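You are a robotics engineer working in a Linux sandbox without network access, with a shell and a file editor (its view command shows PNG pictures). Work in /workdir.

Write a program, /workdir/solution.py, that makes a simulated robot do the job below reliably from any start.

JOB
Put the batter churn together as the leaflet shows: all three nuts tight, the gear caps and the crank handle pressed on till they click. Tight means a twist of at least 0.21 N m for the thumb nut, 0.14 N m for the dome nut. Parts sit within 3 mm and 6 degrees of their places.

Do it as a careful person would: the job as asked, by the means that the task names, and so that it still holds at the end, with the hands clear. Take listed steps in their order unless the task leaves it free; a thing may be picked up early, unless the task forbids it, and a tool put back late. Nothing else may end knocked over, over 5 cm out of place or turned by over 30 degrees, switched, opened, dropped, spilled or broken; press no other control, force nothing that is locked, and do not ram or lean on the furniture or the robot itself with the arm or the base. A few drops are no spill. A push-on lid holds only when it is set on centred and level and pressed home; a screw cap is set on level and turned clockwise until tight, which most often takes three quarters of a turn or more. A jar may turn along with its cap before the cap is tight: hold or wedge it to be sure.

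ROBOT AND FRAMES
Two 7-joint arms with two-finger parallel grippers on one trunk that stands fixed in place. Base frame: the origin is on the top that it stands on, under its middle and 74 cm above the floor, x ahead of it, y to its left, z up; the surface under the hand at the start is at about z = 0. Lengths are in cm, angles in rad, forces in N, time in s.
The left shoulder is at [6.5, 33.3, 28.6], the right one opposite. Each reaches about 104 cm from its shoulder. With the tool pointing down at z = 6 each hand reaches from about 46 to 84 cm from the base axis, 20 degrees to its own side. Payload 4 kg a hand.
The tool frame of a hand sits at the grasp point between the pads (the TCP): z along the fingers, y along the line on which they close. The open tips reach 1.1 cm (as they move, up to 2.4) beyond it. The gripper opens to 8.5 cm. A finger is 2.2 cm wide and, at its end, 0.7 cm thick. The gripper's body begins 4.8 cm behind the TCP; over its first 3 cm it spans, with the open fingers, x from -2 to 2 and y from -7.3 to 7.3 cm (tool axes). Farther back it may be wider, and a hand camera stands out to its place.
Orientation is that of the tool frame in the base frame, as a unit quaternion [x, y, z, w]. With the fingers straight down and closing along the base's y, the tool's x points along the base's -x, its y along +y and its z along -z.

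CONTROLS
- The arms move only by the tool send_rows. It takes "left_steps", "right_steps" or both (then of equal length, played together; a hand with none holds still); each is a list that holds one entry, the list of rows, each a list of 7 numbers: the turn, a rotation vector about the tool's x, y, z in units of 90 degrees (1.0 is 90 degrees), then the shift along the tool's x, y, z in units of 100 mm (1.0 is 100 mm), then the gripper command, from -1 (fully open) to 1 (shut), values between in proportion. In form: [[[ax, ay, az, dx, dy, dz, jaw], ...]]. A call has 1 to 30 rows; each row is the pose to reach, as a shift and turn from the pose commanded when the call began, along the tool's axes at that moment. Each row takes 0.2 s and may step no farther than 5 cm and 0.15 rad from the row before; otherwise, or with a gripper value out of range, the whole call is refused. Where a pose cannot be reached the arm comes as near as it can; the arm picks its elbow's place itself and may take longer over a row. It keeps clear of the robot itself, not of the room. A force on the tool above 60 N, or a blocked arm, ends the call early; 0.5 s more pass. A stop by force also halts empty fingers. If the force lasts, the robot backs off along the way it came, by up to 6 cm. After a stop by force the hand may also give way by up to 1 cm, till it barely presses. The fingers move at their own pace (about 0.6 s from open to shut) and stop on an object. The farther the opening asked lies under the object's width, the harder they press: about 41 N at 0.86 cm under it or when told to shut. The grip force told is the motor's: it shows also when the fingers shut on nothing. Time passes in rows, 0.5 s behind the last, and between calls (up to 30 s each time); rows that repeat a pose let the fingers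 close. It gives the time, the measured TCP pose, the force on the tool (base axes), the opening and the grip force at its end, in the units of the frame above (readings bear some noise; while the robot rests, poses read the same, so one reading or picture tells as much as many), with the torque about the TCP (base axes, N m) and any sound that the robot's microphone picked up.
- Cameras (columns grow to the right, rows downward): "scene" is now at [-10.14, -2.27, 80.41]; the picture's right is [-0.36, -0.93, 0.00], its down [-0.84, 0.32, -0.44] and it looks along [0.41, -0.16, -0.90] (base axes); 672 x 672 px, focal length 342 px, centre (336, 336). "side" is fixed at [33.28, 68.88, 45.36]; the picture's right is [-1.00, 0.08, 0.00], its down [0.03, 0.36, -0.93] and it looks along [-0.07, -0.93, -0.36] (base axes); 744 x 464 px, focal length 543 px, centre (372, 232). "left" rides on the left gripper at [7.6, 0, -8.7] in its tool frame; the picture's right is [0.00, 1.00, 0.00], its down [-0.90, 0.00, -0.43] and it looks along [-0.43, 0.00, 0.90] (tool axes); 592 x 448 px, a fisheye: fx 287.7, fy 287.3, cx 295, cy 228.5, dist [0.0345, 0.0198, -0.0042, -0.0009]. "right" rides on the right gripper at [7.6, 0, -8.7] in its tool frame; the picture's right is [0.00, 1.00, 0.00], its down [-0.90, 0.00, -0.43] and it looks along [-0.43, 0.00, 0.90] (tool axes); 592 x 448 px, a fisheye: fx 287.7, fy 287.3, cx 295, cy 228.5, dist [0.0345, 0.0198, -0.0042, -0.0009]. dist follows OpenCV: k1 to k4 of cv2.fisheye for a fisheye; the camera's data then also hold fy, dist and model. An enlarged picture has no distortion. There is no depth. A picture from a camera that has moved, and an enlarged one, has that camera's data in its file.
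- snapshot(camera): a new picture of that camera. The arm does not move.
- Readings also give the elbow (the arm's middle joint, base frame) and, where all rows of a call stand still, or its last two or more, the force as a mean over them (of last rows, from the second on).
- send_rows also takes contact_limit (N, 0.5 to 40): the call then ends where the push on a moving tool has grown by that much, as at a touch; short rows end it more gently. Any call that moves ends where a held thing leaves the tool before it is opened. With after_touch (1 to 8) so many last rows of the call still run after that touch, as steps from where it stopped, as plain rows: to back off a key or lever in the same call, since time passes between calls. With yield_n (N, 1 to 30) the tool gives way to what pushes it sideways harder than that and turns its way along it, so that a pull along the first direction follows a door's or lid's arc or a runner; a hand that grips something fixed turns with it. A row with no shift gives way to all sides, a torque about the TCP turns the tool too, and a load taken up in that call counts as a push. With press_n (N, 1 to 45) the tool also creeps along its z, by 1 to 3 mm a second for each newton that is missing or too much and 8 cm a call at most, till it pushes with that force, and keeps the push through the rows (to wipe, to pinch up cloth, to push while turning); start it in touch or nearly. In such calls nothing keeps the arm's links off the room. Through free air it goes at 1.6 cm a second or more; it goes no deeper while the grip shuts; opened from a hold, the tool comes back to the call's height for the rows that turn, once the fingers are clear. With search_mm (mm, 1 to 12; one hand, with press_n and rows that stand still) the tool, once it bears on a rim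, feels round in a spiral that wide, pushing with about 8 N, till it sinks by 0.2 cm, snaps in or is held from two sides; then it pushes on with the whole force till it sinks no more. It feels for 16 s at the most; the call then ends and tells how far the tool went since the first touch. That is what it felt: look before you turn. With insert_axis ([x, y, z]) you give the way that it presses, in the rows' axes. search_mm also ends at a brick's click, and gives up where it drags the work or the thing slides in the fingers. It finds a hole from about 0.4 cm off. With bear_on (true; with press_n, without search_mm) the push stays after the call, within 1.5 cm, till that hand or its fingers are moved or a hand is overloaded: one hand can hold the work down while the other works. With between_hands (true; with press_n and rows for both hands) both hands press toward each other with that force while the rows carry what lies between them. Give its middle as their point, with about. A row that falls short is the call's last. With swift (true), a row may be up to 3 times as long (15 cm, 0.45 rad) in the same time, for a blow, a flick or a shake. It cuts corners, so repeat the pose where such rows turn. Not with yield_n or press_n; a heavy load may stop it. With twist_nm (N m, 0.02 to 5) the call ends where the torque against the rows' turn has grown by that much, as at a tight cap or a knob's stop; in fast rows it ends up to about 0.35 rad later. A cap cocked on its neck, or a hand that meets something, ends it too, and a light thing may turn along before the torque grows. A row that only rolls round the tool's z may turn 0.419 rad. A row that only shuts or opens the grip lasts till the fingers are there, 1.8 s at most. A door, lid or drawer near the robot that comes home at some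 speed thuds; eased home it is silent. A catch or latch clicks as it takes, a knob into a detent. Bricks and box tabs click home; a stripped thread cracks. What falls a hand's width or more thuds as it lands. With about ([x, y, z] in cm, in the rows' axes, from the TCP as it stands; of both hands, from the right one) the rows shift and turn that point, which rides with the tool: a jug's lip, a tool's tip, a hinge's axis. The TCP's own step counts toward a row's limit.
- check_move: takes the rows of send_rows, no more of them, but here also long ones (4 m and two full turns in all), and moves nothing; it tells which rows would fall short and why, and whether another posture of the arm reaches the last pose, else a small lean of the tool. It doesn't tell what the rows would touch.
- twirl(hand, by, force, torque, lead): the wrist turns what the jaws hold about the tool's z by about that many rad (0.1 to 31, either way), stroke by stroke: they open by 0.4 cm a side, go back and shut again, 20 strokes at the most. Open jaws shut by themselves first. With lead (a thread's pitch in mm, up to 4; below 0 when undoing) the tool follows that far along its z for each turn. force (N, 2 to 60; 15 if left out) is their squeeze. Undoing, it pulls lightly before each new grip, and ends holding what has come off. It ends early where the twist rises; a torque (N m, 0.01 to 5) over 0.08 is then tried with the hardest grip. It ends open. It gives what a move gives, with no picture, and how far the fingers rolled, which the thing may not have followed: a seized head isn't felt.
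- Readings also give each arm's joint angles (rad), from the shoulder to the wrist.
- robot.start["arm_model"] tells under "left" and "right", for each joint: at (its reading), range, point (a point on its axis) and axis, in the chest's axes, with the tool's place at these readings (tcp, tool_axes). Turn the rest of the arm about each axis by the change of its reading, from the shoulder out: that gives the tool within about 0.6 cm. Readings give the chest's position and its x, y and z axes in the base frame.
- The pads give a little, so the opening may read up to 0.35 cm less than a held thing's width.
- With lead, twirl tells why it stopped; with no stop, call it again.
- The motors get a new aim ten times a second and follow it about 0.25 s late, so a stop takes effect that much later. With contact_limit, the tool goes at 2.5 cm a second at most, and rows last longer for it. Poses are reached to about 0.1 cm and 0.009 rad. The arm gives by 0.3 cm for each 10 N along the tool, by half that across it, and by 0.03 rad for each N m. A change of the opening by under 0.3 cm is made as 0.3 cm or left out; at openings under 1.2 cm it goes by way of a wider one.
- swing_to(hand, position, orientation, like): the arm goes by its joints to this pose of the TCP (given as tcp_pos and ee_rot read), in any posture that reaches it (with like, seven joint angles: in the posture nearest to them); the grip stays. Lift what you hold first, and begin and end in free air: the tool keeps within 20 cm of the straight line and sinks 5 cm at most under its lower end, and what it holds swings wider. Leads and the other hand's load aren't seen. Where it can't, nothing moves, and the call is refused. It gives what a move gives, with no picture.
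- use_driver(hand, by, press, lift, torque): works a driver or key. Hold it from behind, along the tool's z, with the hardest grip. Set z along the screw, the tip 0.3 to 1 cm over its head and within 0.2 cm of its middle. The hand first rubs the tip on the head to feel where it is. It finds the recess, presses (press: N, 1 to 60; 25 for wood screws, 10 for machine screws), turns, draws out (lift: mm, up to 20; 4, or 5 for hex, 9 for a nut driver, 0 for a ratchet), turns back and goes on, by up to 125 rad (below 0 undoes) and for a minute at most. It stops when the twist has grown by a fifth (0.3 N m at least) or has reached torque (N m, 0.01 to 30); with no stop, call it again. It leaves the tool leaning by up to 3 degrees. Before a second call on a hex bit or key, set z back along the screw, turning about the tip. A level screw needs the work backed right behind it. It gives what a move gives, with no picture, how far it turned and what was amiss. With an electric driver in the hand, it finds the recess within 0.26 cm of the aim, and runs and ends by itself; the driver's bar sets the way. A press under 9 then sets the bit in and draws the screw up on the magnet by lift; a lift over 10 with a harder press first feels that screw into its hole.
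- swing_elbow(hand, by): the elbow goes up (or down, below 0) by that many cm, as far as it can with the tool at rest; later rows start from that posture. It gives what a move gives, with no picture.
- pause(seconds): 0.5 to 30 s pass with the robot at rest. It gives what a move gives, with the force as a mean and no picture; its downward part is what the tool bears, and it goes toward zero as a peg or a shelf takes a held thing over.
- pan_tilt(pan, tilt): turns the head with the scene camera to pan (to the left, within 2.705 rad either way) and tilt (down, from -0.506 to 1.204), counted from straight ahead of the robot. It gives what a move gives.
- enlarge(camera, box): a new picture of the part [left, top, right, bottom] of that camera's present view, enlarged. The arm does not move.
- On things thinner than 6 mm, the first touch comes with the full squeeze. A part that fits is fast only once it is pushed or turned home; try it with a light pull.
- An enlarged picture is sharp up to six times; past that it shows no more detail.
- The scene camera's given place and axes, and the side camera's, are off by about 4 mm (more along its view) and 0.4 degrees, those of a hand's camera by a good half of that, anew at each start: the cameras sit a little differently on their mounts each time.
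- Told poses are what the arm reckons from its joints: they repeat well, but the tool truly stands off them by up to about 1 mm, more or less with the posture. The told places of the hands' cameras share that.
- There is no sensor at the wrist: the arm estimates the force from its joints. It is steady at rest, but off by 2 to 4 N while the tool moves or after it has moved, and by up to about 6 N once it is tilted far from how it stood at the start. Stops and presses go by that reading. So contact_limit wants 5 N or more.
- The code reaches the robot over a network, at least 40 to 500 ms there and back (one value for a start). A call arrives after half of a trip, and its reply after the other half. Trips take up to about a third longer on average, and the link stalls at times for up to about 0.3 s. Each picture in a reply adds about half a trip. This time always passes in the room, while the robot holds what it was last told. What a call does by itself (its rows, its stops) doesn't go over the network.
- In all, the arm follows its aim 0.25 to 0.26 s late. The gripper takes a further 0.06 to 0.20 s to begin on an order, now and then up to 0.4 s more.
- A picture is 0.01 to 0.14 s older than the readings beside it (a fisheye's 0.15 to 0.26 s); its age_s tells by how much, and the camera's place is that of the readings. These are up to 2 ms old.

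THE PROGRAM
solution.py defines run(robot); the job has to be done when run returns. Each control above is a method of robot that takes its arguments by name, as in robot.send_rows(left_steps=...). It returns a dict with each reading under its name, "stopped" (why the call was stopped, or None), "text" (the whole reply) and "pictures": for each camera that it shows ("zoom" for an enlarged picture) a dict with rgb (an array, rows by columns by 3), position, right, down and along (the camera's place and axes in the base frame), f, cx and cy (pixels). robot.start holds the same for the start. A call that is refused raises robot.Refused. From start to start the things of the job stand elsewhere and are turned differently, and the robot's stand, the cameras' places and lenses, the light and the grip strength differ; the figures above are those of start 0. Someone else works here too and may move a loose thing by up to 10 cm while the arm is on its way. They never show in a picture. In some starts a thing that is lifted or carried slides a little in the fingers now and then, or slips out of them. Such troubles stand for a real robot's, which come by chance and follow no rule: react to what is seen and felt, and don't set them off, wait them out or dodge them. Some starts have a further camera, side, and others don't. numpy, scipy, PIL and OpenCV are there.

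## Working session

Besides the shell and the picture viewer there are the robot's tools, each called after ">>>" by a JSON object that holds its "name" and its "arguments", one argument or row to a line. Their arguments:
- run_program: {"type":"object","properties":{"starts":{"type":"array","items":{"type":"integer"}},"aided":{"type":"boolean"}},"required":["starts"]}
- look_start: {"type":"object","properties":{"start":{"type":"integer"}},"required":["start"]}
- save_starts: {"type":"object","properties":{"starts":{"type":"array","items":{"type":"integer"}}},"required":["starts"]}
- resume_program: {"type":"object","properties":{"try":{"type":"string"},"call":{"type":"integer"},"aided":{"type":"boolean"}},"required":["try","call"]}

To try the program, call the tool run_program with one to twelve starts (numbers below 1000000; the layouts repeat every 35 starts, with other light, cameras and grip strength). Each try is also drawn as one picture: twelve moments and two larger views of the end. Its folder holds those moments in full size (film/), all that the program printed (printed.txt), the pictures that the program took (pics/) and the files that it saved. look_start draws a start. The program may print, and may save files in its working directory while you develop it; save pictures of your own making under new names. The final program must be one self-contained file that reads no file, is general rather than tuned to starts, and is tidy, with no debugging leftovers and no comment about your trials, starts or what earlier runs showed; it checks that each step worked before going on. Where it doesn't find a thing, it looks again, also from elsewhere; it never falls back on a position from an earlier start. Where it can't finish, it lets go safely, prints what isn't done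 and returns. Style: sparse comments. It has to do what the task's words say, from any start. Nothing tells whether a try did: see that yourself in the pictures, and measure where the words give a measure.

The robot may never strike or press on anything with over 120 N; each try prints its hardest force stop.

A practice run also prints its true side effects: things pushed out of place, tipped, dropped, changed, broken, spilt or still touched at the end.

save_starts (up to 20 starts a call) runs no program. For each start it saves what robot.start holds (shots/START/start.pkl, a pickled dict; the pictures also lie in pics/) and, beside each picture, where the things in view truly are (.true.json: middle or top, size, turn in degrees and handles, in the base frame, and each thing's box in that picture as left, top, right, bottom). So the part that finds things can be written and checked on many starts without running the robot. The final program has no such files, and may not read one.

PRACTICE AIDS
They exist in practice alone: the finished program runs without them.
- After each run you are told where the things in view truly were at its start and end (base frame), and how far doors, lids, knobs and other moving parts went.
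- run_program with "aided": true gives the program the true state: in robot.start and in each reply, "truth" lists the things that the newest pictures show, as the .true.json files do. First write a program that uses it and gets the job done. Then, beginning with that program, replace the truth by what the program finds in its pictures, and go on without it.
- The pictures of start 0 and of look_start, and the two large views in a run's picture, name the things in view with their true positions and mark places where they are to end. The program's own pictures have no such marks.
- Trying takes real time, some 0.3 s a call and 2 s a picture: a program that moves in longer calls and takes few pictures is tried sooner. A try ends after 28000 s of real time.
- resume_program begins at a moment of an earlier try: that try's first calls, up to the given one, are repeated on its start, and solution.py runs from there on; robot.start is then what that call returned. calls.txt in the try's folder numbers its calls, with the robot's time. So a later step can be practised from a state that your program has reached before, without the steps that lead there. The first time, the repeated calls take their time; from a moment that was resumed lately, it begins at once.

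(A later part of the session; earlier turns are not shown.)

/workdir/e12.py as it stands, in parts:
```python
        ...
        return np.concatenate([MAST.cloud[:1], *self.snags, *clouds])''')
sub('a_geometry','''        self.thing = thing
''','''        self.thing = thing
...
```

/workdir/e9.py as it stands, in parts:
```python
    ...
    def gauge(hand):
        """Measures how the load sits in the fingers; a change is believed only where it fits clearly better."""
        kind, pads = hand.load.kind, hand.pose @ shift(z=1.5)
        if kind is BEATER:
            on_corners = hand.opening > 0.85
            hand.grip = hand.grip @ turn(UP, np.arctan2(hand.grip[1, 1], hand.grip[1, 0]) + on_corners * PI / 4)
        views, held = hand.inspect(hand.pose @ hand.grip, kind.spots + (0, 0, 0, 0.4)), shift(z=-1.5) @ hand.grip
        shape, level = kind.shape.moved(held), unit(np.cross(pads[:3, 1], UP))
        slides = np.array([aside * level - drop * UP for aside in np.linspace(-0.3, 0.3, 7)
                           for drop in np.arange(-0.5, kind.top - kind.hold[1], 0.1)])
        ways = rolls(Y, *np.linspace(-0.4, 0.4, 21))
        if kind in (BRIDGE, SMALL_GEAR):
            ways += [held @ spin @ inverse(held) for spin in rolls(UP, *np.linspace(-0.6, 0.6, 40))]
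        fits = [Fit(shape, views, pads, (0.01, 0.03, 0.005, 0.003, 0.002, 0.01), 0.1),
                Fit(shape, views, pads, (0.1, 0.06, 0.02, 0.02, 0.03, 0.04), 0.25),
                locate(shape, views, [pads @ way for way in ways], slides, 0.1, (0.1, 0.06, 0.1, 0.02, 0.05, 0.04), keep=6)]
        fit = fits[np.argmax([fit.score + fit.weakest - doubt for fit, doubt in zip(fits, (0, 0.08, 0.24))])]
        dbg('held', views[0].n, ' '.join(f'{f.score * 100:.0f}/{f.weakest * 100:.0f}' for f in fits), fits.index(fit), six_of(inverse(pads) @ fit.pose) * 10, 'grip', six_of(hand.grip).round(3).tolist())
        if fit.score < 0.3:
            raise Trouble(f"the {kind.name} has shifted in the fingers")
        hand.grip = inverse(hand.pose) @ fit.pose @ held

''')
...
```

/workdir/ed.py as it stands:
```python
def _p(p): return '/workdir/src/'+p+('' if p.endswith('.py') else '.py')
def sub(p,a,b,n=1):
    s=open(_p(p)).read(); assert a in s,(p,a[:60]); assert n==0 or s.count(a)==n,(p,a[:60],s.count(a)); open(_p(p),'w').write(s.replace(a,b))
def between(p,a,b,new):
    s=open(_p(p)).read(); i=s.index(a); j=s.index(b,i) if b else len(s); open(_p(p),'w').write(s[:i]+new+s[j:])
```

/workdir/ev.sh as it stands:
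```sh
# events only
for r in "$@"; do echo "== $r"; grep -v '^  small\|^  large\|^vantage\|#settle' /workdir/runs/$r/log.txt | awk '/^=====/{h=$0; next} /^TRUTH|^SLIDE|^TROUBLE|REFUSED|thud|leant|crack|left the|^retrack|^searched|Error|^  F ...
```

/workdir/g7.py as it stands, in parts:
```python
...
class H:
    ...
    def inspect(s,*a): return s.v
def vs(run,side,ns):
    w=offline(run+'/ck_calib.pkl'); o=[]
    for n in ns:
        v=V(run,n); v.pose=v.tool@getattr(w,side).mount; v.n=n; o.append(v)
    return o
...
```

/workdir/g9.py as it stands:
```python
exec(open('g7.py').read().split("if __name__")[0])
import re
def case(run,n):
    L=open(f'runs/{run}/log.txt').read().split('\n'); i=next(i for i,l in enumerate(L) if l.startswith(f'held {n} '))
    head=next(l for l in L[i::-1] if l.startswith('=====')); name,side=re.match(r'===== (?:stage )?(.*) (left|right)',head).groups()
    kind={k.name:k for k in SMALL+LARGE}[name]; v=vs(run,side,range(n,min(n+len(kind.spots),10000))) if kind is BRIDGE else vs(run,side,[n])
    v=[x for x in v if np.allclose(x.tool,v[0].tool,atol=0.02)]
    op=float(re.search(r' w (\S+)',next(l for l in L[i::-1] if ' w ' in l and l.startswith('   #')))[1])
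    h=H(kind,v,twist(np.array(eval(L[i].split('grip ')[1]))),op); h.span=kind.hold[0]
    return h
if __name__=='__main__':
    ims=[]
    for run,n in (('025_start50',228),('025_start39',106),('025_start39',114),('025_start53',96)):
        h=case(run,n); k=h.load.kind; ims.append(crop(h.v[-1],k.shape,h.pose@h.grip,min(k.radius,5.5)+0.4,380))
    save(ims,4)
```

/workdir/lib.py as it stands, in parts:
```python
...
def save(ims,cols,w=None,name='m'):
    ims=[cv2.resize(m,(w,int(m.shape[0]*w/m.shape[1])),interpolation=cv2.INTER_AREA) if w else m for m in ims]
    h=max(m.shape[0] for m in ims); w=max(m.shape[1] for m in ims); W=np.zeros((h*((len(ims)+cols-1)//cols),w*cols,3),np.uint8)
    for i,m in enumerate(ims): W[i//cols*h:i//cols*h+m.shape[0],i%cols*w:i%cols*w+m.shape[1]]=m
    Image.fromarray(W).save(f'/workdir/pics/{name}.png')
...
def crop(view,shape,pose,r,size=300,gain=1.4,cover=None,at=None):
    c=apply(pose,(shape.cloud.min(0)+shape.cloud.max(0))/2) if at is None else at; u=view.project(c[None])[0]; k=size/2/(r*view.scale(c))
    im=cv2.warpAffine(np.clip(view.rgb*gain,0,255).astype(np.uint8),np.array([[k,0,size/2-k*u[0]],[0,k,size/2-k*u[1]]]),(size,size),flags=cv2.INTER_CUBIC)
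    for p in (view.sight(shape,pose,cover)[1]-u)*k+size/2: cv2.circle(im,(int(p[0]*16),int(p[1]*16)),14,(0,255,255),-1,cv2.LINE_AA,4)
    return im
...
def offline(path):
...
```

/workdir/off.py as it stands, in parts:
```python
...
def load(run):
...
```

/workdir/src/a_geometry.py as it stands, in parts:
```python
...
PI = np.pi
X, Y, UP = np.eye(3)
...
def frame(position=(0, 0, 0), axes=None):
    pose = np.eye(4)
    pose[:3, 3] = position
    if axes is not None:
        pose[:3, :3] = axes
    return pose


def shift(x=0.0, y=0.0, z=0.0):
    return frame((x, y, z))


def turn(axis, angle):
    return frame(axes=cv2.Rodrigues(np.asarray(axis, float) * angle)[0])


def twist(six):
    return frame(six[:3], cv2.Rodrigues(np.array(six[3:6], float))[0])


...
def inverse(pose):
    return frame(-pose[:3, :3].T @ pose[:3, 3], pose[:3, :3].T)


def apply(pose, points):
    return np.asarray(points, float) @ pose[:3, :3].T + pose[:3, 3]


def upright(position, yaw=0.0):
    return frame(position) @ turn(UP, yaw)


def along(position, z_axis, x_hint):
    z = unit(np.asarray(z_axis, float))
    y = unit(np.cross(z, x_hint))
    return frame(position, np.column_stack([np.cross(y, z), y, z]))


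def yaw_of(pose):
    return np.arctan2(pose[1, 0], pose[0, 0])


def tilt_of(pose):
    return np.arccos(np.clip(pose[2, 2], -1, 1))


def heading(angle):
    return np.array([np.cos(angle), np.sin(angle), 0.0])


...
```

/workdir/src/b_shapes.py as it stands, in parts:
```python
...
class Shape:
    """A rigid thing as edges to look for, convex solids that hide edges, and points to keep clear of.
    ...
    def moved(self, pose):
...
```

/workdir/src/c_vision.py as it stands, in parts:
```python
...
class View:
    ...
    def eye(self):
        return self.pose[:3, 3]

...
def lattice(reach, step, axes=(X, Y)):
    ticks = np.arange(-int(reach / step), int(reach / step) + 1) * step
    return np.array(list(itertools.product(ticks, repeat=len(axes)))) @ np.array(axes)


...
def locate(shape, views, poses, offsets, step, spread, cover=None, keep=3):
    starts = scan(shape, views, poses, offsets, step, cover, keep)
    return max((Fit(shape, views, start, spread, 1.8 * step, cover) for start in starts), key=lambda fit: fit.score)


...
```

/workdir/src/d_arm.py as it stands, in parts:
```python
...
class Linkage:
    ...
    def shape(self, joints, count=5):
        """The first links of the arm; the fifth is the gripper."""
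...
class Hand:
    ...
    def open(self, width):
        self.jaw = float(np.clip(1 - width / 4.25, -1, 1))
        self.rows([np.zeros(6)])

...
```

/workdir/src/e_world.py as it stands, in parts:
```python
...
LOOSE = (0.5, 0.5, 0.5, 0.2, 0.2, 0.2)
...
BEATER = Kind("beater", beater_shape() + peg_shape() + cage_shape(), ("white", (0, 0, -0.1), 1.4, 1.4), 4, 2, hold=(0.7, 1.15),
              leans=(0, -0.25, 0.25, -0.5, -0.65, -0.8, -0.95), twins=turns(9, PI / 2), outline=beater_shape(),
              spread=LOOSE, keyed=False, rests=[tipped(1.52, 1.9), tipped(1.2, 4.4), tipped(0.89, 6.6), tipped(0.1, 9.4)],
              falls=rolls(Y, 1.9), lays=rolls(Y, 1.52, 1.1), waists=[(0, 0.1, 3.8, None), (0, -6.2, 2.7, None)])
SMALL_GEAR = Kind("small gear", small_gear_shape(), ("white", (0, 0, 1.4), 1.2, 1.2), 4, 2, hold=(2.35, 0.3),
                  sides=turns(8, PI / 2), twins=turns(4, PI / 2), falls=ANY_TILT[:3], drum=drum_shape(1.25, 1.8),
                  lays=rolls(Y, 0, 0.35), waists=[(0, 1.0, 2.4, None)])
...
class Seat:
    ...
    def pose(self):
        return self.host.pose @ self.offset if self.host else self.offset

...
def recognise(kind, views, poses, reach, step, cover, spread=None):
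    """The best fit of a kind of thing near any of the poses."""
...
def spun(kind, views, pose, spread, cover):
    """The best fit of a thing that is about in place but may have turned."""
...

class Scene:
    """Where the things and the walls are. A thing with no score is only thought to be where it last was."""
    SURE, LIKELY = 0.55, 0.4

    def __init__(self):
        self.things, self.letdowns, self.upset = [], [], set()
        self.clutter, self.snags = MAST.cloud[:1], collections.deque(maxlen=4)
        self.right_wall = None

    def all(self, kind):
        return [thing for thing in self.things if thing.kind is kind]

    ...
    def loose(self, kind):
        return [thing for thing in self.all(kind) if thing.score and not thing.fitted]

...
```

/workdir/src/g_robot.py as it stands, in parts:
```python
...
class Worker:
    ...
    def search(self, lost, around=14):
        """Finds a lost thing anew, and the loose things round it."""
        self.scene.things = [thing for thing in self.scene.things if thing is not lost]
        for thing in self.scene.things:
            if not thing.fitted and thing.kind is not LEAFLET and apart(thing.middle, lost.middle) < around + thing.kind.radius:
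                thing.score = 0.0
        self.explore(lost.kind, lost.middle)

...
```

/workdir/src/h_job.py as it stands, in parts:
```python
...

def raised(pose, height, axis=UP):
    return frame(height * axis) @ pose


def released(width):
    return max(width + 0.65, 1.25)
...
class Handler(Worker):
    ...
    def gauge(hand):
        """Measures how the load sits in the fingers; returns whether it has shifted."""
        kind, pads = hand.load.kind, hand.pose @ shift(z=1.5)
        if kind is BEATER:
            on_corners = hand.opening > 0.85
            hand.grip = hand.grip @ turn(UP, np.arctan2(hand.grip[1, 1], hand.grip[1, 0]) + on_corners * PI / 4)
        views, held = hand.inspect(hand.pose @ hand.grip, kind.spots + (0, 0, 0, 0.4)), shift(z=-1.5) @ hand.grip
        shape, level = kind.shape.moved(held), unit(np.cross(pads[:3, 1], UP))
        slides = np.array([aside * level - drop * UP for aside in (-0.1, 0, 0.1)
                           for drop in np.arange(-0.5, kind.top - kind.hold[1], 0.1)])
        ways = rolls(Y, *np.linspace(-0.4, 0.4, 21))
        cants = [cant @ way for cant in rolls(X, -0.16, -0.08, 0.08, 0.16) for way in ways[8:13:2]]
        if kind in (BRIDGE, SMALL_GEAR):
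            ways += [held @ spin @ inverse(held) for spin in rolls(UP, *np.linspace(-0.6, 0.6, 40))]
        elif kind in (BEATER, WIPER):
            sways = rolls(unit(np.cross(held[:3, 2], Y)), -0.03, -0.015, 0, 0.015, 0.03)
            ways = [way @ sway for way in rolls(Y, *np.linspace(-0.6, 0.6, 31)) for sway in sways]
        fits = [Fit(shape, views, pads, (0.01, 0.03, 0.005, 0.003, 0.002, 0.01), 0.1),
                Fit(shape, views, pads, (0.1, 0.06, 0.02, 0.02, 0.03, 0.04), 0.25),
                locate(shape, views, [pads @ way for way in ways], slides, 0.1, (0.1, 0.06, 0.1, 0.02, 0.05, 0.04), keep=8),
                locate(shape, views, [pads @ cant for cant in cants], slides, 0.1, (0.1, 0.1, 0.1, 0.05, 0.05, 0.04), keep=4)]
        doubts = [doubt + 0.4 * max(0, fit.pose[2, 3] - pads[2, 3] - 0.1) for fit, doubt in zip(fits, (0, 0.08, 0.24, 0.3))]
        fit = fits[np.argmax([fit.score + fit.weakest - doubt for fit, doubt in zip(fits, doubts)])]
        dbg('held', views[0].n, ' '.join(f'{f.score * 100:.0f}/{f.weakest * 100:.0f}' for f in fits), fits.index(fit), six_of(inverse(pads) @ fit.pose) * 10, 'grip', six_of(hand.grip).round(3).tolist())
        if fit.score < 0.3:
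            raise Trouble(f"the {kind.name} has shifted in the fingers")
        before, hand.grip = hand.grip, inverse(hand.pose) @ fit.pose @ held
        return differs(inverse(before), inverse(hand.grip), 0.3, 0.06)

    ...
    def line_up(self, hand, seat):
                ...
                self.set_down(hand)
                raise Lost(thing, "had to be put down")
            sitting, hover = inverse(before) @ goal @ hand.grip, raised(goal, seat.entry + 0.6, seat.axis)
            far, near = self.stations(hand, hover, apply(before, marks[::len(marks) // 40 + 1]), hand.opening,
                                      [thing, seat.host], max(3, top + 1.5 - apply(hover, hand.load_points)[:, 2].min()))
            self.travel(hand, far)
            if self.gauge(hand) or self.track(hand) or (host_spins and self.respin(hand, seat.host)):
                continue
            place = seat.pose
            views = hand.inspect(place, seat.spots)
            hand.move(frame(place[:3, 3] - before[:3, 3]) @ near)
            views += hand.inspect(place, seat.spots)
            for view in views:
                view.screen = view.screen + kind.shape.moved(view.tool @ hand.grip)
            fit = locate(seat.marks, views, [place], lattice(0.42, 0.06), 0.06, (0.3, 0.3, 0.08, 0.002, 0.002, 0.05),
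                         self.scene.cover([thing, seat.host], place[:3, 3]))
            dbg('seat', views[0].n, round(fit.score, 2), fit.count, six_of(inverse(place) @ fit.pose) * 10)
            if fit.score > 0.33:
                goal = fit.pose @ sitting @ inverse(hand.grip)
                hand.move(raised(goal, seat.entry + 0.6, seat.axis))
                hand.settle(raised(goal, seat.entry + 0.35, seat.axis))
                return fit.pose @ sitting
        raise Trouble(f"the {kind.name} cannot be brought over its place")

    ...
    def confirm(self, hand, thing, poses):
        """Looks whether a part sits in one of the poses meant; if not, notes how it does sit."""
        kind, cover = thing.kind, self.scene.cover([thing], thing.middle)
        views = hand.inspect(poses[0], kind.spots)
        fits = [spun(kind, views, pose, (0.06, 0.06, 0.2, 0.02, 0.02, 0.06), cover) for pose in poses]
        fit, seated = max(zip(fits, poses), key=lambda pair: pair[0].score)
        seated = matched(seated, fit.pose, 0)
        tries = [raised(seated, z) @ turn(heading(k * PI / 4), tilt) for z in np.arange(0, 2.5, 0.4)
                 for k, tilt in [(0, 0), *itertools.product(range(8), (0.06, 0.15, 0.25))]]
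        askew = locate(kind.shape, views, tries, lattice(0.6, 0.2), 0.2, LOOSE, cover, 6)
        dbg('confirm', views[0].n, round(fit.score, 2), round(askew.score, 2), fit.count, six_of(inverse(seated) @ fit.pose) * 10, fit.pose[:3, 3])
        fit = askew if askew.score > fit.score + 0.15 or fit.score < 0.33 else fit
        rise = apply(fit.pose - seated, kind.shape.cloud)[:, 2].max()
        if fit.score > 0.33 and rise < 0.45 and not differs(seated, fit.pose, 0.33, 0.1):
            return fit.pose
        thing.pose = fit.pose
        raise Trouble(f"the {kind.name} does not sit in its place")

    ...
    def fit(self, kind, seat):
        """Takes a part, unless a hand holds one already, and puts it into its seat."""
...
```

```bash
cd /workdir; sed -n 500,560p runs/032_start179/log.txt | cut -c1-210; sed -n 484,498p runs/032_start179/log.txt | cut -c1-200
```

```text
===== small gear left 2.94 lean 0.15 [ 24.5  -12.87   1.29]
   #511 t1481 l send_ 1r j0.05  [29.8, 7.23, 17.89] F [0.3, 1.1, -2.5] w 4.08 0.2   
   #512 t1483 l swing   [20.79, -5.36, 22.82] F [0.3, 0.7, -1.5] w 4.08 0.1   
   #513 t1485 l swing   [20.76, -5.39, 10.78] F [-0.1, -0.4, -1.1] w 4.08 0.1   
far small gear 180 0.92 96 [-0.04 -0.18  0.02  0.    0.    0.01]
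   #516 t1491 l send_ 4r j0.05  [24.52, -12.47, 5.36] F [-1.3, 1.3, -0.1] w 4.08 0.1   
near 181 0.86 192 0.92 [ 24.68 -12.95   0.37] tilt 0.001
   #519 t1493 l send_ 1r j0.05  [24.48, -12.46, 5.28] F [-0.5, 1.3, -0.7] w 4.08 0.1   
   #520 t1495 l send_ 6r j0.05 {'contact_limit': 9} [24.61, -12.79, 3.16] F [0.0, 0.8, 0.3] w 4.08 0.1   
   #521 t1496 l send_ 1r j1.00  [24.6, -12.78, 3.16] F [-0.2, 0.8, 0.1] w 2.29 38.0   
grip 2.29
   #522 t1499 l send_ 9r j1.00 {'contact_limit': 20} [24.57, -12.78, 7.63] F [0.4, 0.8, -2.2] w 2.29 37.6   
held 182 88/85 89/88 89/88 88/88 0 [ 0.22 -0.1   0.04 -0.   -0.    0.03] grip [-0.237, -0.01, 2.786, -0.866, 2.866, -0.061]
   #525 t1506 l swing   [26.34, -1.03, 23.52] F [-0.2, 0.8, -2.4] w 2.29 38.1   
held 183 78/64 85/76 87/78 87/78 1 [ 0.28 -0.12  0.08 -0.01  0.1   0.02] grip [-0.226, -0.024, 2.799, -0.87, 2.864, -0.061]
track 184 0.47 280 [ 0.29 -0.01  0.03 -0.01  0.    0.17]
respin 185 0.77 152 [ 0.3  -0.54 -0.18  0.03  0.07 -0.99]
   #531 t1515 l send_ 5r j1.00  [19.49, 5.95, 17.93] F [-0.3, -0.2, -1.1] w 2.29 37.9   
seat 186 0.67 324 [ 0.62 -0.6  -0.5  -0.01  0.01  0.14]
   #534 t1518 l send_ 2r j1.00  [22.95, 6.04, 17.88] F [-1.4, -0.1, -1.3] w 2.21 37.4   
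   #535 t1520 l send_ 5r j1.00  [22.91, 5.98, 17.62] F [-1.1, 0.2, -1.7] w 2.21 37.3   
   #settle [-0.01 -0.23  0.04] [ 3.28 -0.42 -1.01]
   #536 t1524 l send_ 30r j1.00 {'contact_limit': 7} [22.92, 6.02, 16.39] F [-0.2, 0.6, -0.3] w 2.21 37.0  STOP row 18 (left hand): touch 
lowered 1.57 [0.09 0.17]
TRUTH 537 wire beater [23.1, 6.0, 8.5] 145.0 0 -> [23.2, 5.8, 8.7] 155.0 5
   #537 t1542 l send_ 8r j1.00 {'press_n': 10, 'search_mm': 3, 'insert_axis': [-0.14335588473755567, -0.002431222673022863, 0.9896682168623125]} [22.78, 6.23, 16.57] F [1.0, -4.6, 5.3] w 2.21 37.6   the left to
searched 1.75 [-1.31  2.27]
TRUTH 538 wire beater [23.2, 5.8, 8.7] 155.0 5 -> [22.6, 7.1, 9.5] 151.0 23
   #538 t1544 l send_ 10r j1.00 {'contact_limit': 20} [22.6, 6.64, 20.66] F [-0.3, -0.9, -1.5] w 2.21 37.5   
   #539 t1547 l swing   [26.45, 12.94, 23.43] F [-0.3, -0.8, -0.5] w 2.21 37.7   
held 188 21/13 24/18 86/76 34/27 2 [-1.15  0.22  0.65 -0.35 -0.1   2.38] grip [-0.178, -0.025, 2.77, -0.874, 2.874, -0.059]
   #542 t1551 l swing   [26.41, -1.14, 23.42] F [-0.8, 1.1, -1.8] w 2.21 37.7   
held 189 83/69 84/71 85/72 84/71 0 [ 0.13 -0.33  0.02 -0.   -0.   -0.  ] grip [-0.246, -0.023, 2.811, -1.207, 2.747, -0.089]
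track 190 0.5 289 [ 0.45  0.27 -0.02 -0.01  0.    0.1 ]
respin 191 0.32 153 [ 0.28  0.13  0.01 -0.11 -0.46 -7.11]
   #547 t1559 l swing   [26.54, 13.05, 23.51] F [-0.3, -0.9, -1.7] w 2.21 37.9   
held 192 88/83 90/89 90/89 90/89 1 [ 0.22  0.39 -0.02 -0.   -0.06 -0.01] grip [-0.275, -0.022, 2.837, -1.207, 2.747, -0.09]
track 193 0.51 387 [ 0.14 -0.13 -0.21 -0.01 -0.   -0.08]
respin 194 0.31 153 [ 0.22  0.5   0.01  0.14 -0.32 -3.94]
   #552 t1568 l swing   [26.51, -1.19, 23.5] F [-0.5, 0.5, -1.8] w 2.21 38.1   
held 195 82/70 82/69 82/69 82/67 0 [-0.02 -0.15 -0.   -0.    0.   -0.  ] grip [-0.271, -0.023, 2.822, -1.203, 2.742, -0.094]
track 196 0.5 373 [-0.91  0.97 -0.22 -0.01  0.   -0.14]
respin 197 0.33 152 [-1.4  -0.66  0.03  0.07 -0.14  6.26]
TROUBLE the small gear cannot be brought over its place
   #557 t1575 l swing   [19.42, -0.85, 23.48] F [0.5, -0.4, -1.9] w 2.21 37.2   
held 198 83/72 85/75 85/76 85/75 0 [ 0.24  0.02  0.05 -0.   -0.   -0.01] grip [-0.288, -0.022, 2.839, -1.203, 2.742, -0.094]
track 199 0.53 319 [ 0.48 -1.11 -0.14 -0.01  0.    0.07]
respin 200 0.3 156 [-0.46  0.05  0.01 -0.06 -0.06  3.93]
   #563 t1584 l send_ 5r j1.00  [22.96, 9.56, 17.96] F [-0.4, -0.6, 0.0] w 2.21 37.4   
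seat 201 0.22 390 [-0.91  0.12  0.81 -0.   -0.    0.14]
   #566 t1588 l swing   [15.98, 2.47, 23.47] F [-0.9, 0.8, -1.5] w 2.21 37.9   
held 203 83/72 83/71 84/71 83/70 0 [-0.02 -0.06 -0.    0.    0.   -0.06] grip [-0.284, -0.023, 2.831, -1.203, 2.742, -0.094]
track 204 0.5 334 [ 0.31 -0.3  -0.28 -0.01 -0.   -0.1 ]
respin 205 0.29 164 [-0.58  0.42  0.02 -0.15  0.08 -6.58]
   #572 t1597 l send_ 5r j1.00  [22.98, 9.59, 17.99] F [-0.6, 0.6, 0.0] w 2.21 38.0   
seat 206 0.25 331 [-2.98  0.84 -0.1   0.   -0.    0.05]
   #575 t1600 l swing   [23.0, 13.01, 23.52] F [1.3, 0.1, -1.8] w 2.21 37.7   
held 208 85/79 88/84 88/82 87/82 0 [ 0.13  0.22  0.03  0.    0.   -0.02] grip [-0.277, -0.02, 2.822, -1.205, 2.74, -0.096]
track 209 0.51 407 [ 0.02  0.28 -0.46 -0.01 -0.    0.02]
respin 210 0.31 150 [-0.44  0.19 -0.08 -0.19 -0.09 -3.96]
   #580 t1609 l swing   [26.6, -1.23, 23.46] F [0.2, 1.3, -0.4] w 2.21 37.7   
held 174 82/75 85/79 86/81 85/82 0 [ 0.24  0.38  0.05  0.   -0.01 -0.  ] grip [0.025, -0.014, 2.637, 2.441, -1.974, 0.001]
track 175 0.55 332 [ 0.68  0.23 -0.38 -0.01  0.   -0.2 ]
respin 176 0.71 204 [ 0.23  0.56 -0.23 -0.04  0.03 -0.39]
   #500 t1456 l send_ 4r j1.00  [29.78, 7.18, 20.75] F [-1.1, 0.6, -0.5] w 2.24 37.7   
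seat 177 0.69 352 [ 0.34  0.63 -1.41  0.   -0.01 -0.05]
   #503 t1459 l send_ 2r j1.00  [29.8, 7.2, 17.6] F [-1.2, 0.2, -0.8] w 2.24 37.4   
   #504 t1461 l send_ 5r j1.00  [29.83, 7.21, 17.39] F [0.1, 0.4, -0.5] w 2.24 38.0   
   #settle [-0.04 -0.09 -0.11] [-1.97  0.89  4.32]
   #505 t1468 l send_ 30r j1.00 {'contact_limit': 7} [29.83, 7.17, 14.73] F [-0.4, 0.1, 0.1] w 2.24 37.6   
   #506 t1469 l send_ 5r j1.00 {'contact_limit': 7} [29.83, 7.17, 14.73] F [-0.7, 0.2, 0.5] w 2.24 37.7  STOP row 5 (left hand): touch 
lowered 0.13 [-0.04 -0.49]
LEFT 507 small gear [29.8, 7.2, 13.0] -124.0 0
   #507 t1470 l send_ 1r j0.29  [29.83, 7.17, 14.72] F [-0.5, -0.2, -0.1] w 2.99 0.1   
   #508 t1472 l send_ 4r j0.29  [29.81, 7.22, 17.92] F [0.8, 0.8, -1.9] w 2.99 0.1   
confirm 179 0.9 0.9 80 [-0.3  -0.24  1.45  0.    0.02 -0.  ] [29.86  7.2  12.1 ]
```

```bash
cd /workdir; grep "wire beater\|small gear" runs/032_start179/truth.txt | awk '$1>470 && $1<545' | cut -c1-80; cat > s5.py <<'E'
from g9 import *
run='032_start179'
w=offline(run+'/ck_smallgear1.pkl')
b=[t for t in w.scene.all(BEATER) if t.pose[0,3]<26][0]; print(b.pose[:3,3],np.degrees(yaw_of(b.pose)))
v=vs(run,'left',[183,185,186,187,191,194])
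grip=twist(np.array([-0.226, -0.024, 2.799, -0.87, 2.864, -0.061]))
ims=[crop(v[0],SMALL_GEAR.shape,v[0].tool@grip,2,400)]
for x in v[1:]:
    p=upright(b.pose[:3,3],np.radians(145))
    f=spun(BEATER,[x],b.pose,(0.1, 0.1, 0.03, 0.02, 0.05, 0.05),Shape())
    print(x.n,round(f.score,2),np.degrees(yaw_of(f.pose)).round(1),f.pose[:3,3])
    ims.append(crop(x,BEATER.shape,p,2.5,400,at=apply(p,(0,0,1.5))))
save(ims,3)
E
python s5.py
```

```text
471 wire beater [23.1, 6.1, 18.0] 145.0 0
472 wire beater [23.1, 6.0, 17.7] 145.0 0
473 wire beater [23.2, 6.0, 16.2] 145.0 0
474 wire beater [23.2, 6.0, 10.1] 145.0 0
475 wire beater [23.1, 6.0, 8.5] 145.0 0
491 small gear [23.6, -18.4, 5.8] -103.0 0
493 small gear [23.5, -18.4, 5.8] -103.0 0
494 small gear [22.7, 10.8, 21.5] -120.0 0
496 small gear [22.7, 10.7, 21.5] -120.0 0
497 small gear [22.7, 10.7, 21.5] -120.0 0
498 small gear [22.7, 10.7, 21.5] -120.0 0
499 small gear [22.7, 10.7, 21.5] -120.0 0
500 small gear [29.8, 7.2, 19.0] -120.0 0
502 small gear [29.7, 7.2, 19.0] -120.0 0
503 small gear [29.8, 7.2, 15.9] -124.0 0
504 small gear [29.8, 7.2, 15.6] -124.0 0
505 small gear [29.8, 7.2, 13.0] -124.0 0
506 small gear [29.8, 7.2, 13.0] -124.0 0
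522 small gear [24.7, -13.0, 5.8] -102.0 0
524 small gear [24.7, -13.0, 5.8] -102.0 0
525 small gear [26.6, -1.0, 21.6] -32.0 0
527 small gear [26.6, -1.0, 21.6] -32.0 0
528 small gear [26.6, -1.0, 21.6] -32.0 0
529 small gear [26.6, -1.0, 21.6] -32.0 0
530 small gear [26.6, -1.0, 21.6] -32.0 0
531 small gear [19.7, 5.9, 16.0] -32.0 0
533 small gear [19.7, 5.9, 16.0] -32.0 0
534 small gear [23.1, 6.0, 16.0] -49.0 1
535 small gear [23.1, 6.0, 15.7] -49.0 0
536 small gear [23.1, 6.0, 14.5] -49.0 1
537 small gear [23.0, 6.2, 14.7] -48.0 1
537 wire beater [23.2, 5.8, 8.7] 155.0 5
538 small gear [22.8, 6.6, 18.8] -48.0 0
538 wire beater [22.6, 7.1, 9.5] 151.0 23
539 small gear [26.6, 12.9, 21.5] -50.0 0
541 small gear [26.6, 12.9, 21.5] -50.0 0
542 small gear [26.6, -1.1, 21.5] -37.0 0
544 small gear [26.6, -1.1, 21.6] -37.0 0
[23.1   5.98 11.4 ] 148.2248879188998
185 0.57 143.4 [23.12  6.   11.36]
186 0.65 143.2 [23.12  6.   11.35]
187 0.73 146.1 [23.14  6.02 11.33]
191 0.36 169.8 [23.17  5.91 11.4 ]
194 0.35 165.7 [23.15  5.93 11.4 ]
```

View /workdir/pics/m.png

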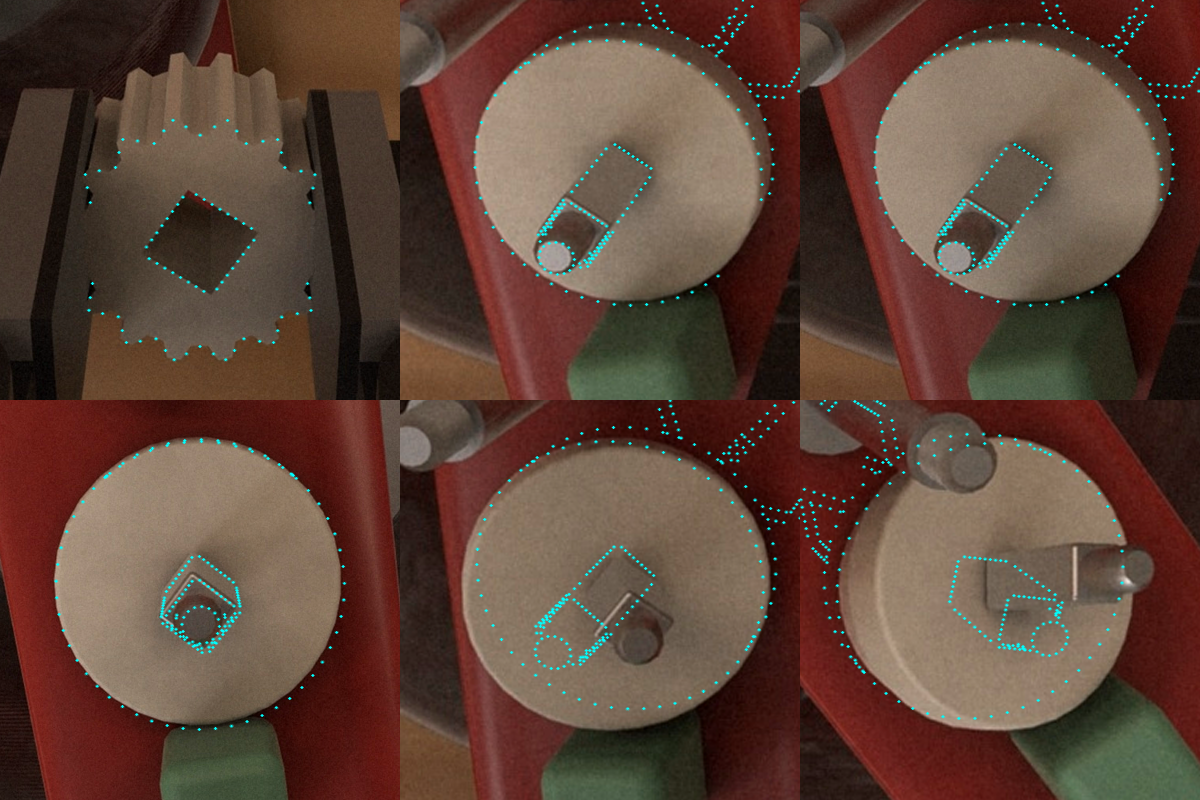

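```bash
cd /workdir; cat > s6.py <<'E'
import glob,re,collections,numpy as np
S=collections.defaultdict(list); R=collections.defaultdict(list); W=collections.defaultdict(list)
for f in sorted(glob.glob('runs/02[4-9]_*/log.txt')+glob.glob('runs/03*/log.txt')):
    k=None; w=w0=None; run=f.split('/')[1]
    for l in open(f):
        m=re.match(r'===== (?:stage |at |drag )?(.*?) (left|right)',l)
        if m: k=m[1]
        m=re.search(r' w (\S+) ',l)
        if m and l.startswith('   #'): w=float(m[1])
        if l.startswith('held'): w0=w
        if l.startswith('lowered'): low=float(l.split()[1]); S[k].append([run,low])
        if l.startswith('seat '): pass
        if l.startswith('   #settle') and w0 is not None: W[k].append((round(w-w0,2),run)); w0=None
        if l.startswith('searched'): S[k][-1].append(float(l.split()[1]))
        if l.startswith('respin') and run>='030': R[k].append((float(l.split()[2]),int(l.split()[3])))
for k,v in S.items():
    s=[x for x in v if len(x)>2]; print(k,len(v),len(s), [(x[0][:3]+x[0][9:],*x[1:]) for x in s] if k in('small gear','gear cap','crank arm') else '')
for k,v in R.items(): print(k,sorted(v)[:32] if k=='small gear' else sorted(v)[:6],len(v))
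for k,v in W.items(): print(k,len(v),[(a,b[:3]+b[9:]) for a,b in v if abs(a)>0.015])
E
python s6.py; W=140 sh ev.sh 032_start182 032_start187 | grep -v "^TRUTH"
```

```text
bowl 63 0 
bridge 63 3 
thumb nut 126 0 
wiper 130 21 
beater 140 31 
small gear 114 2 [('02670', 0.28, 0.35), ('032179', 1.57, 1.75)]
gear cap 112 4 [('02781', 0.31, 0.25), ('02933', 0.34, 0.25), ('030145', 0.3, 0.12), ('032188', 0.31, 0.14)]
large gear 56 1 
crank arm 61 28 [('02541', 0.98, 0.03), ('02542', 0.53, -0.65), ('02547', 0.7, 0.42, -0.41), ('02670', 0.97, 0.01), ('02674', 1.03, -0.04), ('02683', 0.88, 0.66, -0.24), ('02736', 0.9, -0.23), ('02745', 0.88, -0.02), ('02748', 0.81, -0.31), ('02748', 0.7, -0.39), ('02753', 0.88, -0.26), ('02753', 0.84, 0.7), ('02753', 0.89, -0.28), ('02773', 1.46, 0.25), ('02784', 0.82, -0.28), ('029106', 0.83, -0.33), ('029106', 0.72, 0.38, -0.51), ('029107', 0.81, -0.07), ('029108', 0.94, -0.02), ('029112', 0.85, -0.28), ('029120', 0.93, 0.06), ('02930', 0.89, 0.7, -0.23), ('02932', 0.8, -0.34), ('02932', 0.8, -0.32), ('03067', 0.84, -0.15), ('032182', 0.87, -0.24), ('032185', 1.0, 0.1), ('032187', 0.95, -0.03)]
dome nut 60 12 
crank handle 55 5 
small gear [(0.24, 146), (0.24, 146), (0.26, 145), (0.26, 147), (0.26, 170), (0.26, 187), (0.27, 154), (0.27, 160), (0.28, 147), (0.28, 159), (0.28, 165), (0.29, 147), (0.29, 148), (0.29, 158), (0.29, 164), (0.29, 168), (0.3, 156), (0.3, 160), (0.3, 175), (0.31, 150), (0.31, 153), (0.31, 156), (0.31, 164), (0.32, 153), (0.32, 165), (0.32, 171), (0.33, 152), (0.33, 164), (0.33, 176), (0.35, 156), (0.36, 184), (0.36, 187)] 80
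crank arm [(0.73, 210), (0.76, 196), (0.77, 211), (0.78, 212), (0.79, 192), (0.79, 198)] 18
crank handle [(0.68, 103), (0.71, 91), (0.73, 77), (0.73, 99), (0.76, 62), (0.76, 62)] 18
bowl 63 []
bridge 63 []
thumb nut 126 []
wiper 130 [(-0.04, '02784')]
beater 140 [(-0.02, '02673'), (-0.04, '02674'), (0.12, '02681'), (0.04, '02681'), (0.04, '02681'), (0.04, '02681'), (-0.31, '02681'), (0.04, '02681'), (0.31, '02681'), (0.04, '02681'), (0.04, '02681'), (0.04, '02681'), (-0.02, '02773'), (-0.04, '02774'), (-0.05, '029106'), (0.05, '02933'), (-0.07, '02934'), (0.03, '030156'), (-0.04, '030157'), (-0.05, '03067'), (-0.03, '03069')]
small gear 114 [(-0.06, '02670'), (-0.08, '032179'), (-0.04, '032182')]
gear cap 112 []
large gear 56 [(-0.06, '02670'), (-0.03, '02736'), (-0.04, '02737'), (-0.05, '029108'), (-0.04, '032184'), (-0.05, '032194')]
crank arm 61 []
dome nut 60 [(-0.04, '029107')]
crank handle 55 [(-0.04, '030145')]
== 032_start182
===== bowl left 0.41 lean 0.12 [39.42 40.32 3.52]
===== at thumb nut left 0.0
===== at thumb nut left 0.0
===== beater right 2.01 lean 0.0 [47.75 -7.45 3.71]
TROUBLE the beater cannot be brought over its place
SLIDE 376 wire beater [0.03 0.02 6.37] -> [0.83 -0. 6.28] at [34.1 4.2 10.4] -57.0 11
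searched 0.21 [-1.16 -2.28]
===== stage beater right 1.46 w 0.7 lean 0.26 lay 1.52 [42.77 -40.3 1.17] [63.99 -27.99 2.9]
===== beater left 3.92 lean 0.65 [65.96 -30.22 1.47]
SLIDE 432 wire beater [3.43 0.13 5.69] -> [3.11 0.11 5.89] at [42.2 -19.6 17.7] 89.0 60
SLIDE 445 wire beater [3.11 0.11 5.89] -> [3.39 -0. 5.79] at [26.5 4.9 10.] -5.0 1
===== small gear left 1.94 lean 0.0 [27.94 -15.07 1.27]
TROUBLE the small gear had to be put down
===== crank arm right 1.64 lean 0.0 [33.92 -29.72 1.46]
searched -0.24 [-1.27 1.02]
===== at dome nut left 0.0
===== crank handle right 1.0 lean 0.2 [27.99 -31.79 2.16]
===== at crank handle right 0.0
real 3229 cpu 326 calls 779 pics 244
== 032_start187
===== bowl left 0.42 lean 0.12 [43.73 35.91 3.62]
===== at thumb nut right 0.0
===== at thumb nut left 0.0
===== stage beater left 1.29 w 2.7 lean 0.0 lay 1.52 [11.1 -12.65 1.31] [45. 38.85 2.9]
===== beater left 4.35 lean 0.8 [45.03 36.01 1.35]
SLIDE 367 wire beater [3.87 0.04 5.25] -> [1.93 -0.99 10.34] at [46.7 33.8 1.6] -177.0 85
 #367 t1085 l swing [45.17, 41.49, 8.68] F [1.4, 1.4, -1.0] w 0.0 29.4 STOP stopped (left hand): the held thing left the tool; the commanded
TROUBLE the beater has slipped out of the fingers
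===== beater left 4.79 lean 0.8 [46.84 33.74 1.62]
SLIDE 386 wire beater [3.96 0.15 5.15] -> [0.46 0.1 7.2] at [33.6 16.4 27.6] -57.0 37
SLIDE 400 wire beater [0.46 0.1 7.2] -> [0.72 -0.04 7.21] at [37.9 12.7 9.8] -67.0 1
SLIDE 402 wire beater [0.72 -0.04 7.21] -> [1.21 -0.16 7.] at [38.1 13.2 8.8] -109.0 8
searched 0.31 [1.49 -1.23]
SLIDE 403 wire beater [1.21 -0.16 7.] -> [0.7 0.01 6.98] at [38.1 12.9 8.6] -106.0 2
searched -0.01 [1.29 4.97]
===== stage beater right 0.89 w 3.8 lean 0.0 lay 1.52 [58.41 -36.21 1.2] [60.99 -33.99 2.9]
===== small gear left 2.8 lean 0.15 [27.74 -10.28 1.34]
TROUBLE the small gear had to be put down
===== crank arm right 0.9 lean 0.0 [33.68 -30.72 1.63]
searched -0.03 [-0.31 -0.46]
===== at dome nut right 0.0
===== crank handle right 0.95 lean 0.2 [27.67 -33.01 2.11]
===== at crank handle right 0.0
real 3171 cpu 313 calls 786 pics 236
```

```bash
cd /workdir; for r in 182 187; do n=$(grep -n "had to be put down" runs/032_start$r/log.txt | cut -d: -f1); sed -n "$((n-18)),$((n))p" runs/032_start$r/log.txt | cut -c1-170; echo; done; n=$(grep -n "cannot be brought" runs/032_start182/log.txt | cut -d: -f1); sed -n "$((n-16)),$((n+12))p" runs/032_start182/log.txt | grep -v '^   #' | cut -c1-170
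```

```text
far small gear 159 0.89 96 [-0.48  0.27  0.06  0.    0.   -0.  ]
   #456 t1316 l send_ 4r j0.05  [27.69, -15.57, 5.19] F [0.3, 1.6, 0.9] w 4.08 0.2   
near 160 0.86 192 0.88 [ 27.67 -15.55   0.32] tilt 0.001
   #459 t1318 l send_ 1r j0.05  [27.69, -15.53, 5.11] F [-0.1, 1.4, 1.0] w 4.08 0.1   
   #460 t1320 l send_ 6r j0.05 {'contact_limit': 9} [27.68, -15.54, 2.99] F [0.9, 0.9, 2.2] w 4.08 0.2   
   #461 t1321 l send_ 1r j1.00  [27.68, -15.56, 3.01] F [1.0, 0.7, 2.4] w 2.28 30.5   
grip 2.28
   #462 t1324 l send_ 10r j1.00 {'contact_limit': 20} [27.64, -15.53, 7.48] F [0.7, 0.8, -1.7] w 2.28 30.6   
held 161 85/83 88/85 88/84 88/86 0 [-0.18 -0.04 -0.04  0.    0.   -0.02] grip [-0.007, 0.01, 2.686, 1.48, -2.769, 0.005]
   #465 t1328 l swing   [29.26, -3.51, 23.55] F [-0.4, -0.3, -0.3] w 2.24 30.6   
   #466 t1330 l swing   [26.33, 7.62, 23.33] F [1.4, -0.6, 1.6] w 2.24 30.6   
held 162 14/7 24/20 88/80 22/11 2 [ 0.87  0.31 -0.81  0.05  0.02 -2.5 ] grip [-0.031, -0.003, 2.702, 1.477, -2.771, 0.005]
   #469 t1334 l swing   [17.94, -9.03, 6.09] F [-0.3, 1.3, 1.7] w 2.24 30.3   
   #470 t1336 l send_ 6r j1.00 {'contact_limit': 7} [17.97, -8.98, 3.89] F [-0.3, 1.2, 1.6] w 2.24 30.8   
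   #471 t1340 l send_ 16r j1.00 {'contact_limit': 6} [17.97, -9.0, 2.58] F [0.9, 1.0, 1.2] w 2.24 30.5  STOP row 16 (left hand): touch 
LEFT 472 small gear [17.9, -9.0, 0.9] -90.0 0
   #472 t1342 l send_ 1r j0.29  [17.97, -9.0, 2.57] F [1.0, 0.8, 0.7] w 3.04 0.1   
   #473 t1344 l send_ 4r j0.29  [18.0, -9.03, 5.81] F [0.8, 1.0, 0.4] w 3.04 0.0   
TROUBLE the small gear had to be put down

   #503 t1448 l swing   [36.14, 37.71, 26.6] F [1.9, 0.9, 0.5] w 4.03 0.2   
   #504 t1452 l swing   [26.73, 6.62, 18.84] F [1.5, 0.3, -0.4] w 4.03 0.1   
   #505 t1454 l swing   [23.83, -2.91, 10.8] F [1.3, 0.4, 0.1] w 4.03 0.0   
far small gear 162 0.91 96 [ 0.12  0.13  0.03  0.    0.   -0.  ]
   #508 t1460 l send_ 4r j0.05  [27.28, -9.76, 5.39] F [1.3, 1.8, -0.2] w 4.03 0.1   
near 163 0.61 192 0.92 [ 27.65 -10.16   0.43] tilt 0.001
   #511 t1462 l send_ 1r j0.05  [27.27, -9.74, 5.4] F [1.2, 2.0, -0.1] w 4.03 0.1   
   #512 t1463 l send_ 6r j0.05 {'contact_limit': 9} [27.56, -10.01, 3.19] F [1.5, 0.8, -0.5] w 4.03 0.0   
   #513 t1465 l send_ 1r j1.00  [27.56, -10.0, 3.2] F [1.2, 1.0, -0.4] w 2.21 35.7   
grip 2.21
   #514 t1467 l send_ 9r j1.00 {'contact_limit': 20} [27.51, -10.05, 7.79] F [1.1, 0.4, -0.9] w 2.21 35.7   
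held 164 9/4 14/5 88/83 88/82 2 [-1.69 -0.05 -2.16 -0.02 -0.03  0.31] grip [-0.247, 0.001, 2.768, -1.143, 2.775, -0.087]
   #517 t1471 l swing   [18.01, -6.01, 5.95] F [0.9, 0.3, 0.3] w 2.21 36.0   
   #518 t1473 l send_ 6r j1.00 {'contact_limit': 7} [18.03, -5.97, 3.81] F [0.4, -0.7, -0.2] w 2.21 36.2   
   #519 t1476 l send_ 16r j1.00 {'contact_limit': 6} [18.0, -5.97, 2.62] F [0.2, 0.9, 0.3] w 2.21 35.7  STOP row 14 (left hand): touch 
LEFT 520 small gear [17.9, -5.8, 0.9] -90.0 0
   #520 t1477 l send_ 1r j0.29  [18.01, -5.97, 2.62] F [0.2, 1.0, 0.3] w 3.01 0.0   
   #521 t1479 l send_ 5r j0.29  [17.6, -5.57, 6.02] F [1.2, 0.3, 0.2] w 3.01 0.1   
TROUBLE the small gear had to be put down

near 127 0.57 407 0.64 [46.76 -9.85  5.95] tilt 0.878
grip 1.01
held 128 57/48 65/59 48/38 33/26 1 [ 0.12  0.39  0.05  0.07 -0.07  0.27] grip [-0.006, 0.005, 3.546, 2.901, 1.202, -0.001]
held 129 40/31 67/57 59/54 38/33 1 [ 0.68  0.32 -0.   -0.03 -0.    0.64] grip [-0.028, -0.011, 3.528, -2.901, -1.202, -0.013]
held 130 53/49 65/57 57/51 36/26 1 [-0.06 -0.03 -0.04 -0.01  0.02  0.64] grip [0.018, -0.003, 3.517, 2.902, 1.202, 0.012]
held 131 54/49 68/57 59/50 34/27 1 [ 0.03 -0.02 -0.02 -0.01 -0.01  0.66] grip [0.015, -0.003, 3.523, 2.902, 1.202, 0.009]
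held 132 52/47 68/59 58/54 34/24 1 [ 0.01 -0.01 -0.02 -0.01 -0.    0.67] grip [0.017, -0.002, 3.521, 2.901, 1.202, 0.009]
TROUBLE the beater cannot be brought over its place
held 133 51/41 68/60 59/54 35/26 1 [-0.35 -0.27 -0.03 -0.02 -0.    0.64] grip [0.018, -0.001, 3.52, 2.901, 1.201, 0.01]
held 134 56/51 65/59 40/36 38/35 1 [-0.28  0.09 -0.02 -0.01  0.05  0.5 ] grip [0.024, -0.002, 3.507, 2.901, 1.202, 0.01]
track 135 0.57 495 [-0.76 -0.97 -0.04  0.01  0.    0.01]
seat 136 0.72 161 [-1.   -0.66 -0.78  0.    0.    0.07]
TRUTH 376 bowl wiper [36.1, 3.8, 8.9] 174.0 0 -> [36.2, 3.8, 8.9] 174.0 2
```

```bash
cd /workdir; cat > e16.py <<'E'
from ed import *
sub('h_job','''        kind, pads = hand.load.kind, hand.pose @ shift(z=1.5)
''','''        kind, before, pads = hand.load.kind, hand.grip, hand.pose @ shift(z=1.5)
''')
sub('h_job','''        before, hand.grip = hand.grip, inverse(hand.pose) @ fit.pose @ held
''','''        hand.grip = inverse(hand.pose) @ fit.pose @ held
''')
sub('h_job','''            place = seat.pose
            views = hand.inspect(place, seat.spots)
''','''            place, opening = seat.pose, hand.opening
            views = hand.inspect(place, seat.spots)
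''')
sub('h_job','''                return fit.pose @ sitting
''','''                if abs(hand.opening - opening) < 0.025 or not self.gauge(hand):
                    return fit.pose @ sitting
''')
sub('h_job','''        tries = [raised(seated, z) @ turn(heading(k * PI / 4), tilt) for z in np.arange(0, 2.5, 0.4)
                 for k, tilt in [(0, 0), *itertools.product(range(8), (0.06, 0.15, 0.25))]]
        askew = locate(kind.shape, views, tries, lattice(0.6, 0.2), 0.2, LOOSE, cover, 6)
''','''        askew = unseated(kind, views, seated, cover)
''')
sub('e_world','''class Scene:
''','''def unseated(kind, views, seated, cover):
    """The best fit of a part that may stand high or lean in its seat."""
    leans = [turn(heading(k * PI / 4), tilt) for k in range(8) for tilt in (0.06, 0.15, 0.25, 0.38)]
    poses = [raised(seated, z) @ lean for z in np.arange(0, 2.5, 0.4) for lean in [np.eye(4)] + leans]
    return locate(kind.shape, views, poses, lattice(0.6, 0.2), 0.2, LOOSE, cover, 8)


class Scene:
''')
sub('h_job','''def raised(pose, height, axis=UP):
    return frame(height * axis) @ pose


''','')
sub('a_geometry','''def along(position''','''def raised(pose, height, axis=UP):
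    return frame(height * axis) @ pose


def along(position''')
E
python e16.py; cat > s7.py <<'E'
from g9 import *
run='032_start179'
w=offline(run+'/ck_smallgear1.pkl')
b=[t for t in w.scene.all(BEATER) if t.pose[0,3]<26][0]
g=w.scene.loose(SMALL_GEAR)[0]
grip=twist(np.array([-0.246, -0.023, 2.811, -1.207, 2.747, -0.089]))
ims=[]
for x in vs(run,'left',[185,191,194,197,200,205,210]):
    cover=w.scene.cover([b,g])+SMALL_GEAR.shape.moved(x.tool@grip)
    f=spun(BEATER,[x],b.pose,(0.1, 0.1, 0.03, 0.02, 0.05, 0.05),cover)
    a=unseated(BEATER,[x],b.pose,cover)
    poses=[a.pose@t for t in BEATER.twins]
    a2=recognise(BEATER,[x],[a.pose],0.2,0.2,cover)
    print(x.n,round(f.score,2),f.count,[(round(q.score,2),q.count,np.degrees(tilt_of(q.pose)).round(1),apply(q.pose,BEATER.middle)) for q in (a,a2)])
    ims.append(crop(x,BEATER.shape,a2.pose,3,300,cover=cover,at=apply(a2.pose,(0,0,1.5))))
save(ims,4)
E
python s7.py | sed 's/np.float64//g'; grep -h "^respin" runs/03[02]_*/log.txt runs/029*/log.txt | grep -v xx | awk '{print $3}' | sort -n | uniq -c | tr '\n' ' '; grep -l "^respin [0-9]* 0.[0-4]" runs/03[02]_*/log.txt runs/029*/log.txt
```

```text
185 0.76 152 [((0.59), 165, (6.8), array([23.02,  6.07,  8.79])), ((0.58), 178, (6.8), array([23.03,  6.06,  8.81]))]
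191 0.28 154 [((0.66), 177, (23.0), array([22.65,  7.06,  9.43])), ((0.64), 176, (23.2), array([22.63,  7.06,  9.43]))]
194 0.29 147 [((0.34), 170, (5.6), array([22.98,  6.1 ,  9.43])), ((0.31), 168, (3.2), array([23.27,  6.11,  9.47]))]
197 0.34 152 [((0.69), 204, (23.2), array([22.6 ,  7.07,  9.44])), ((0.69), 202, (23.3), array([22.59,  7.07,  9.45]))]
200 0.3 160 [((0.61), 187, (21.1), array([22.77,  6.97,  9.43])), ((0.59), 198, (21.0), array([22.61,  6.88,  9.46]))]
205 0.3 165 [((0.72), 185, (23.1), array([22.67,  7.05,  9.46])), ((0.73), 185, (23.2), array([22.66,  7.05,  9.46]))]
210 0.31 165 [((0.37), 184, (6.0), array([23.19,  6.26,  9.4 ])), ((0.35), 175, (5.7), array([23.19,  6.24,  9.34]))]
      2 0.24       4 0.26       2 0.27       3 0.28       5 0.29       3 0.3       4 0.31       3 0.32       3 0.33       1 0.35       3 0.36       2 0.37       1 0.38       1 0.42       1 0.52       1 0.64       1 0.65       3 0.66       5 0.67       4 0.68       3 0.69       5 0.7       9 0.71       8 0.72      11 0.73       4 0.74       6 0.75       8 0.76       7 0.77       3 0.78      13 0.79       6 0.8       2 0.81       2 0.82       4 0.83       3 0.84       2 0.85       2 0.86       1 0.87       3 0.88 runs/032_start179/log.txt
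```

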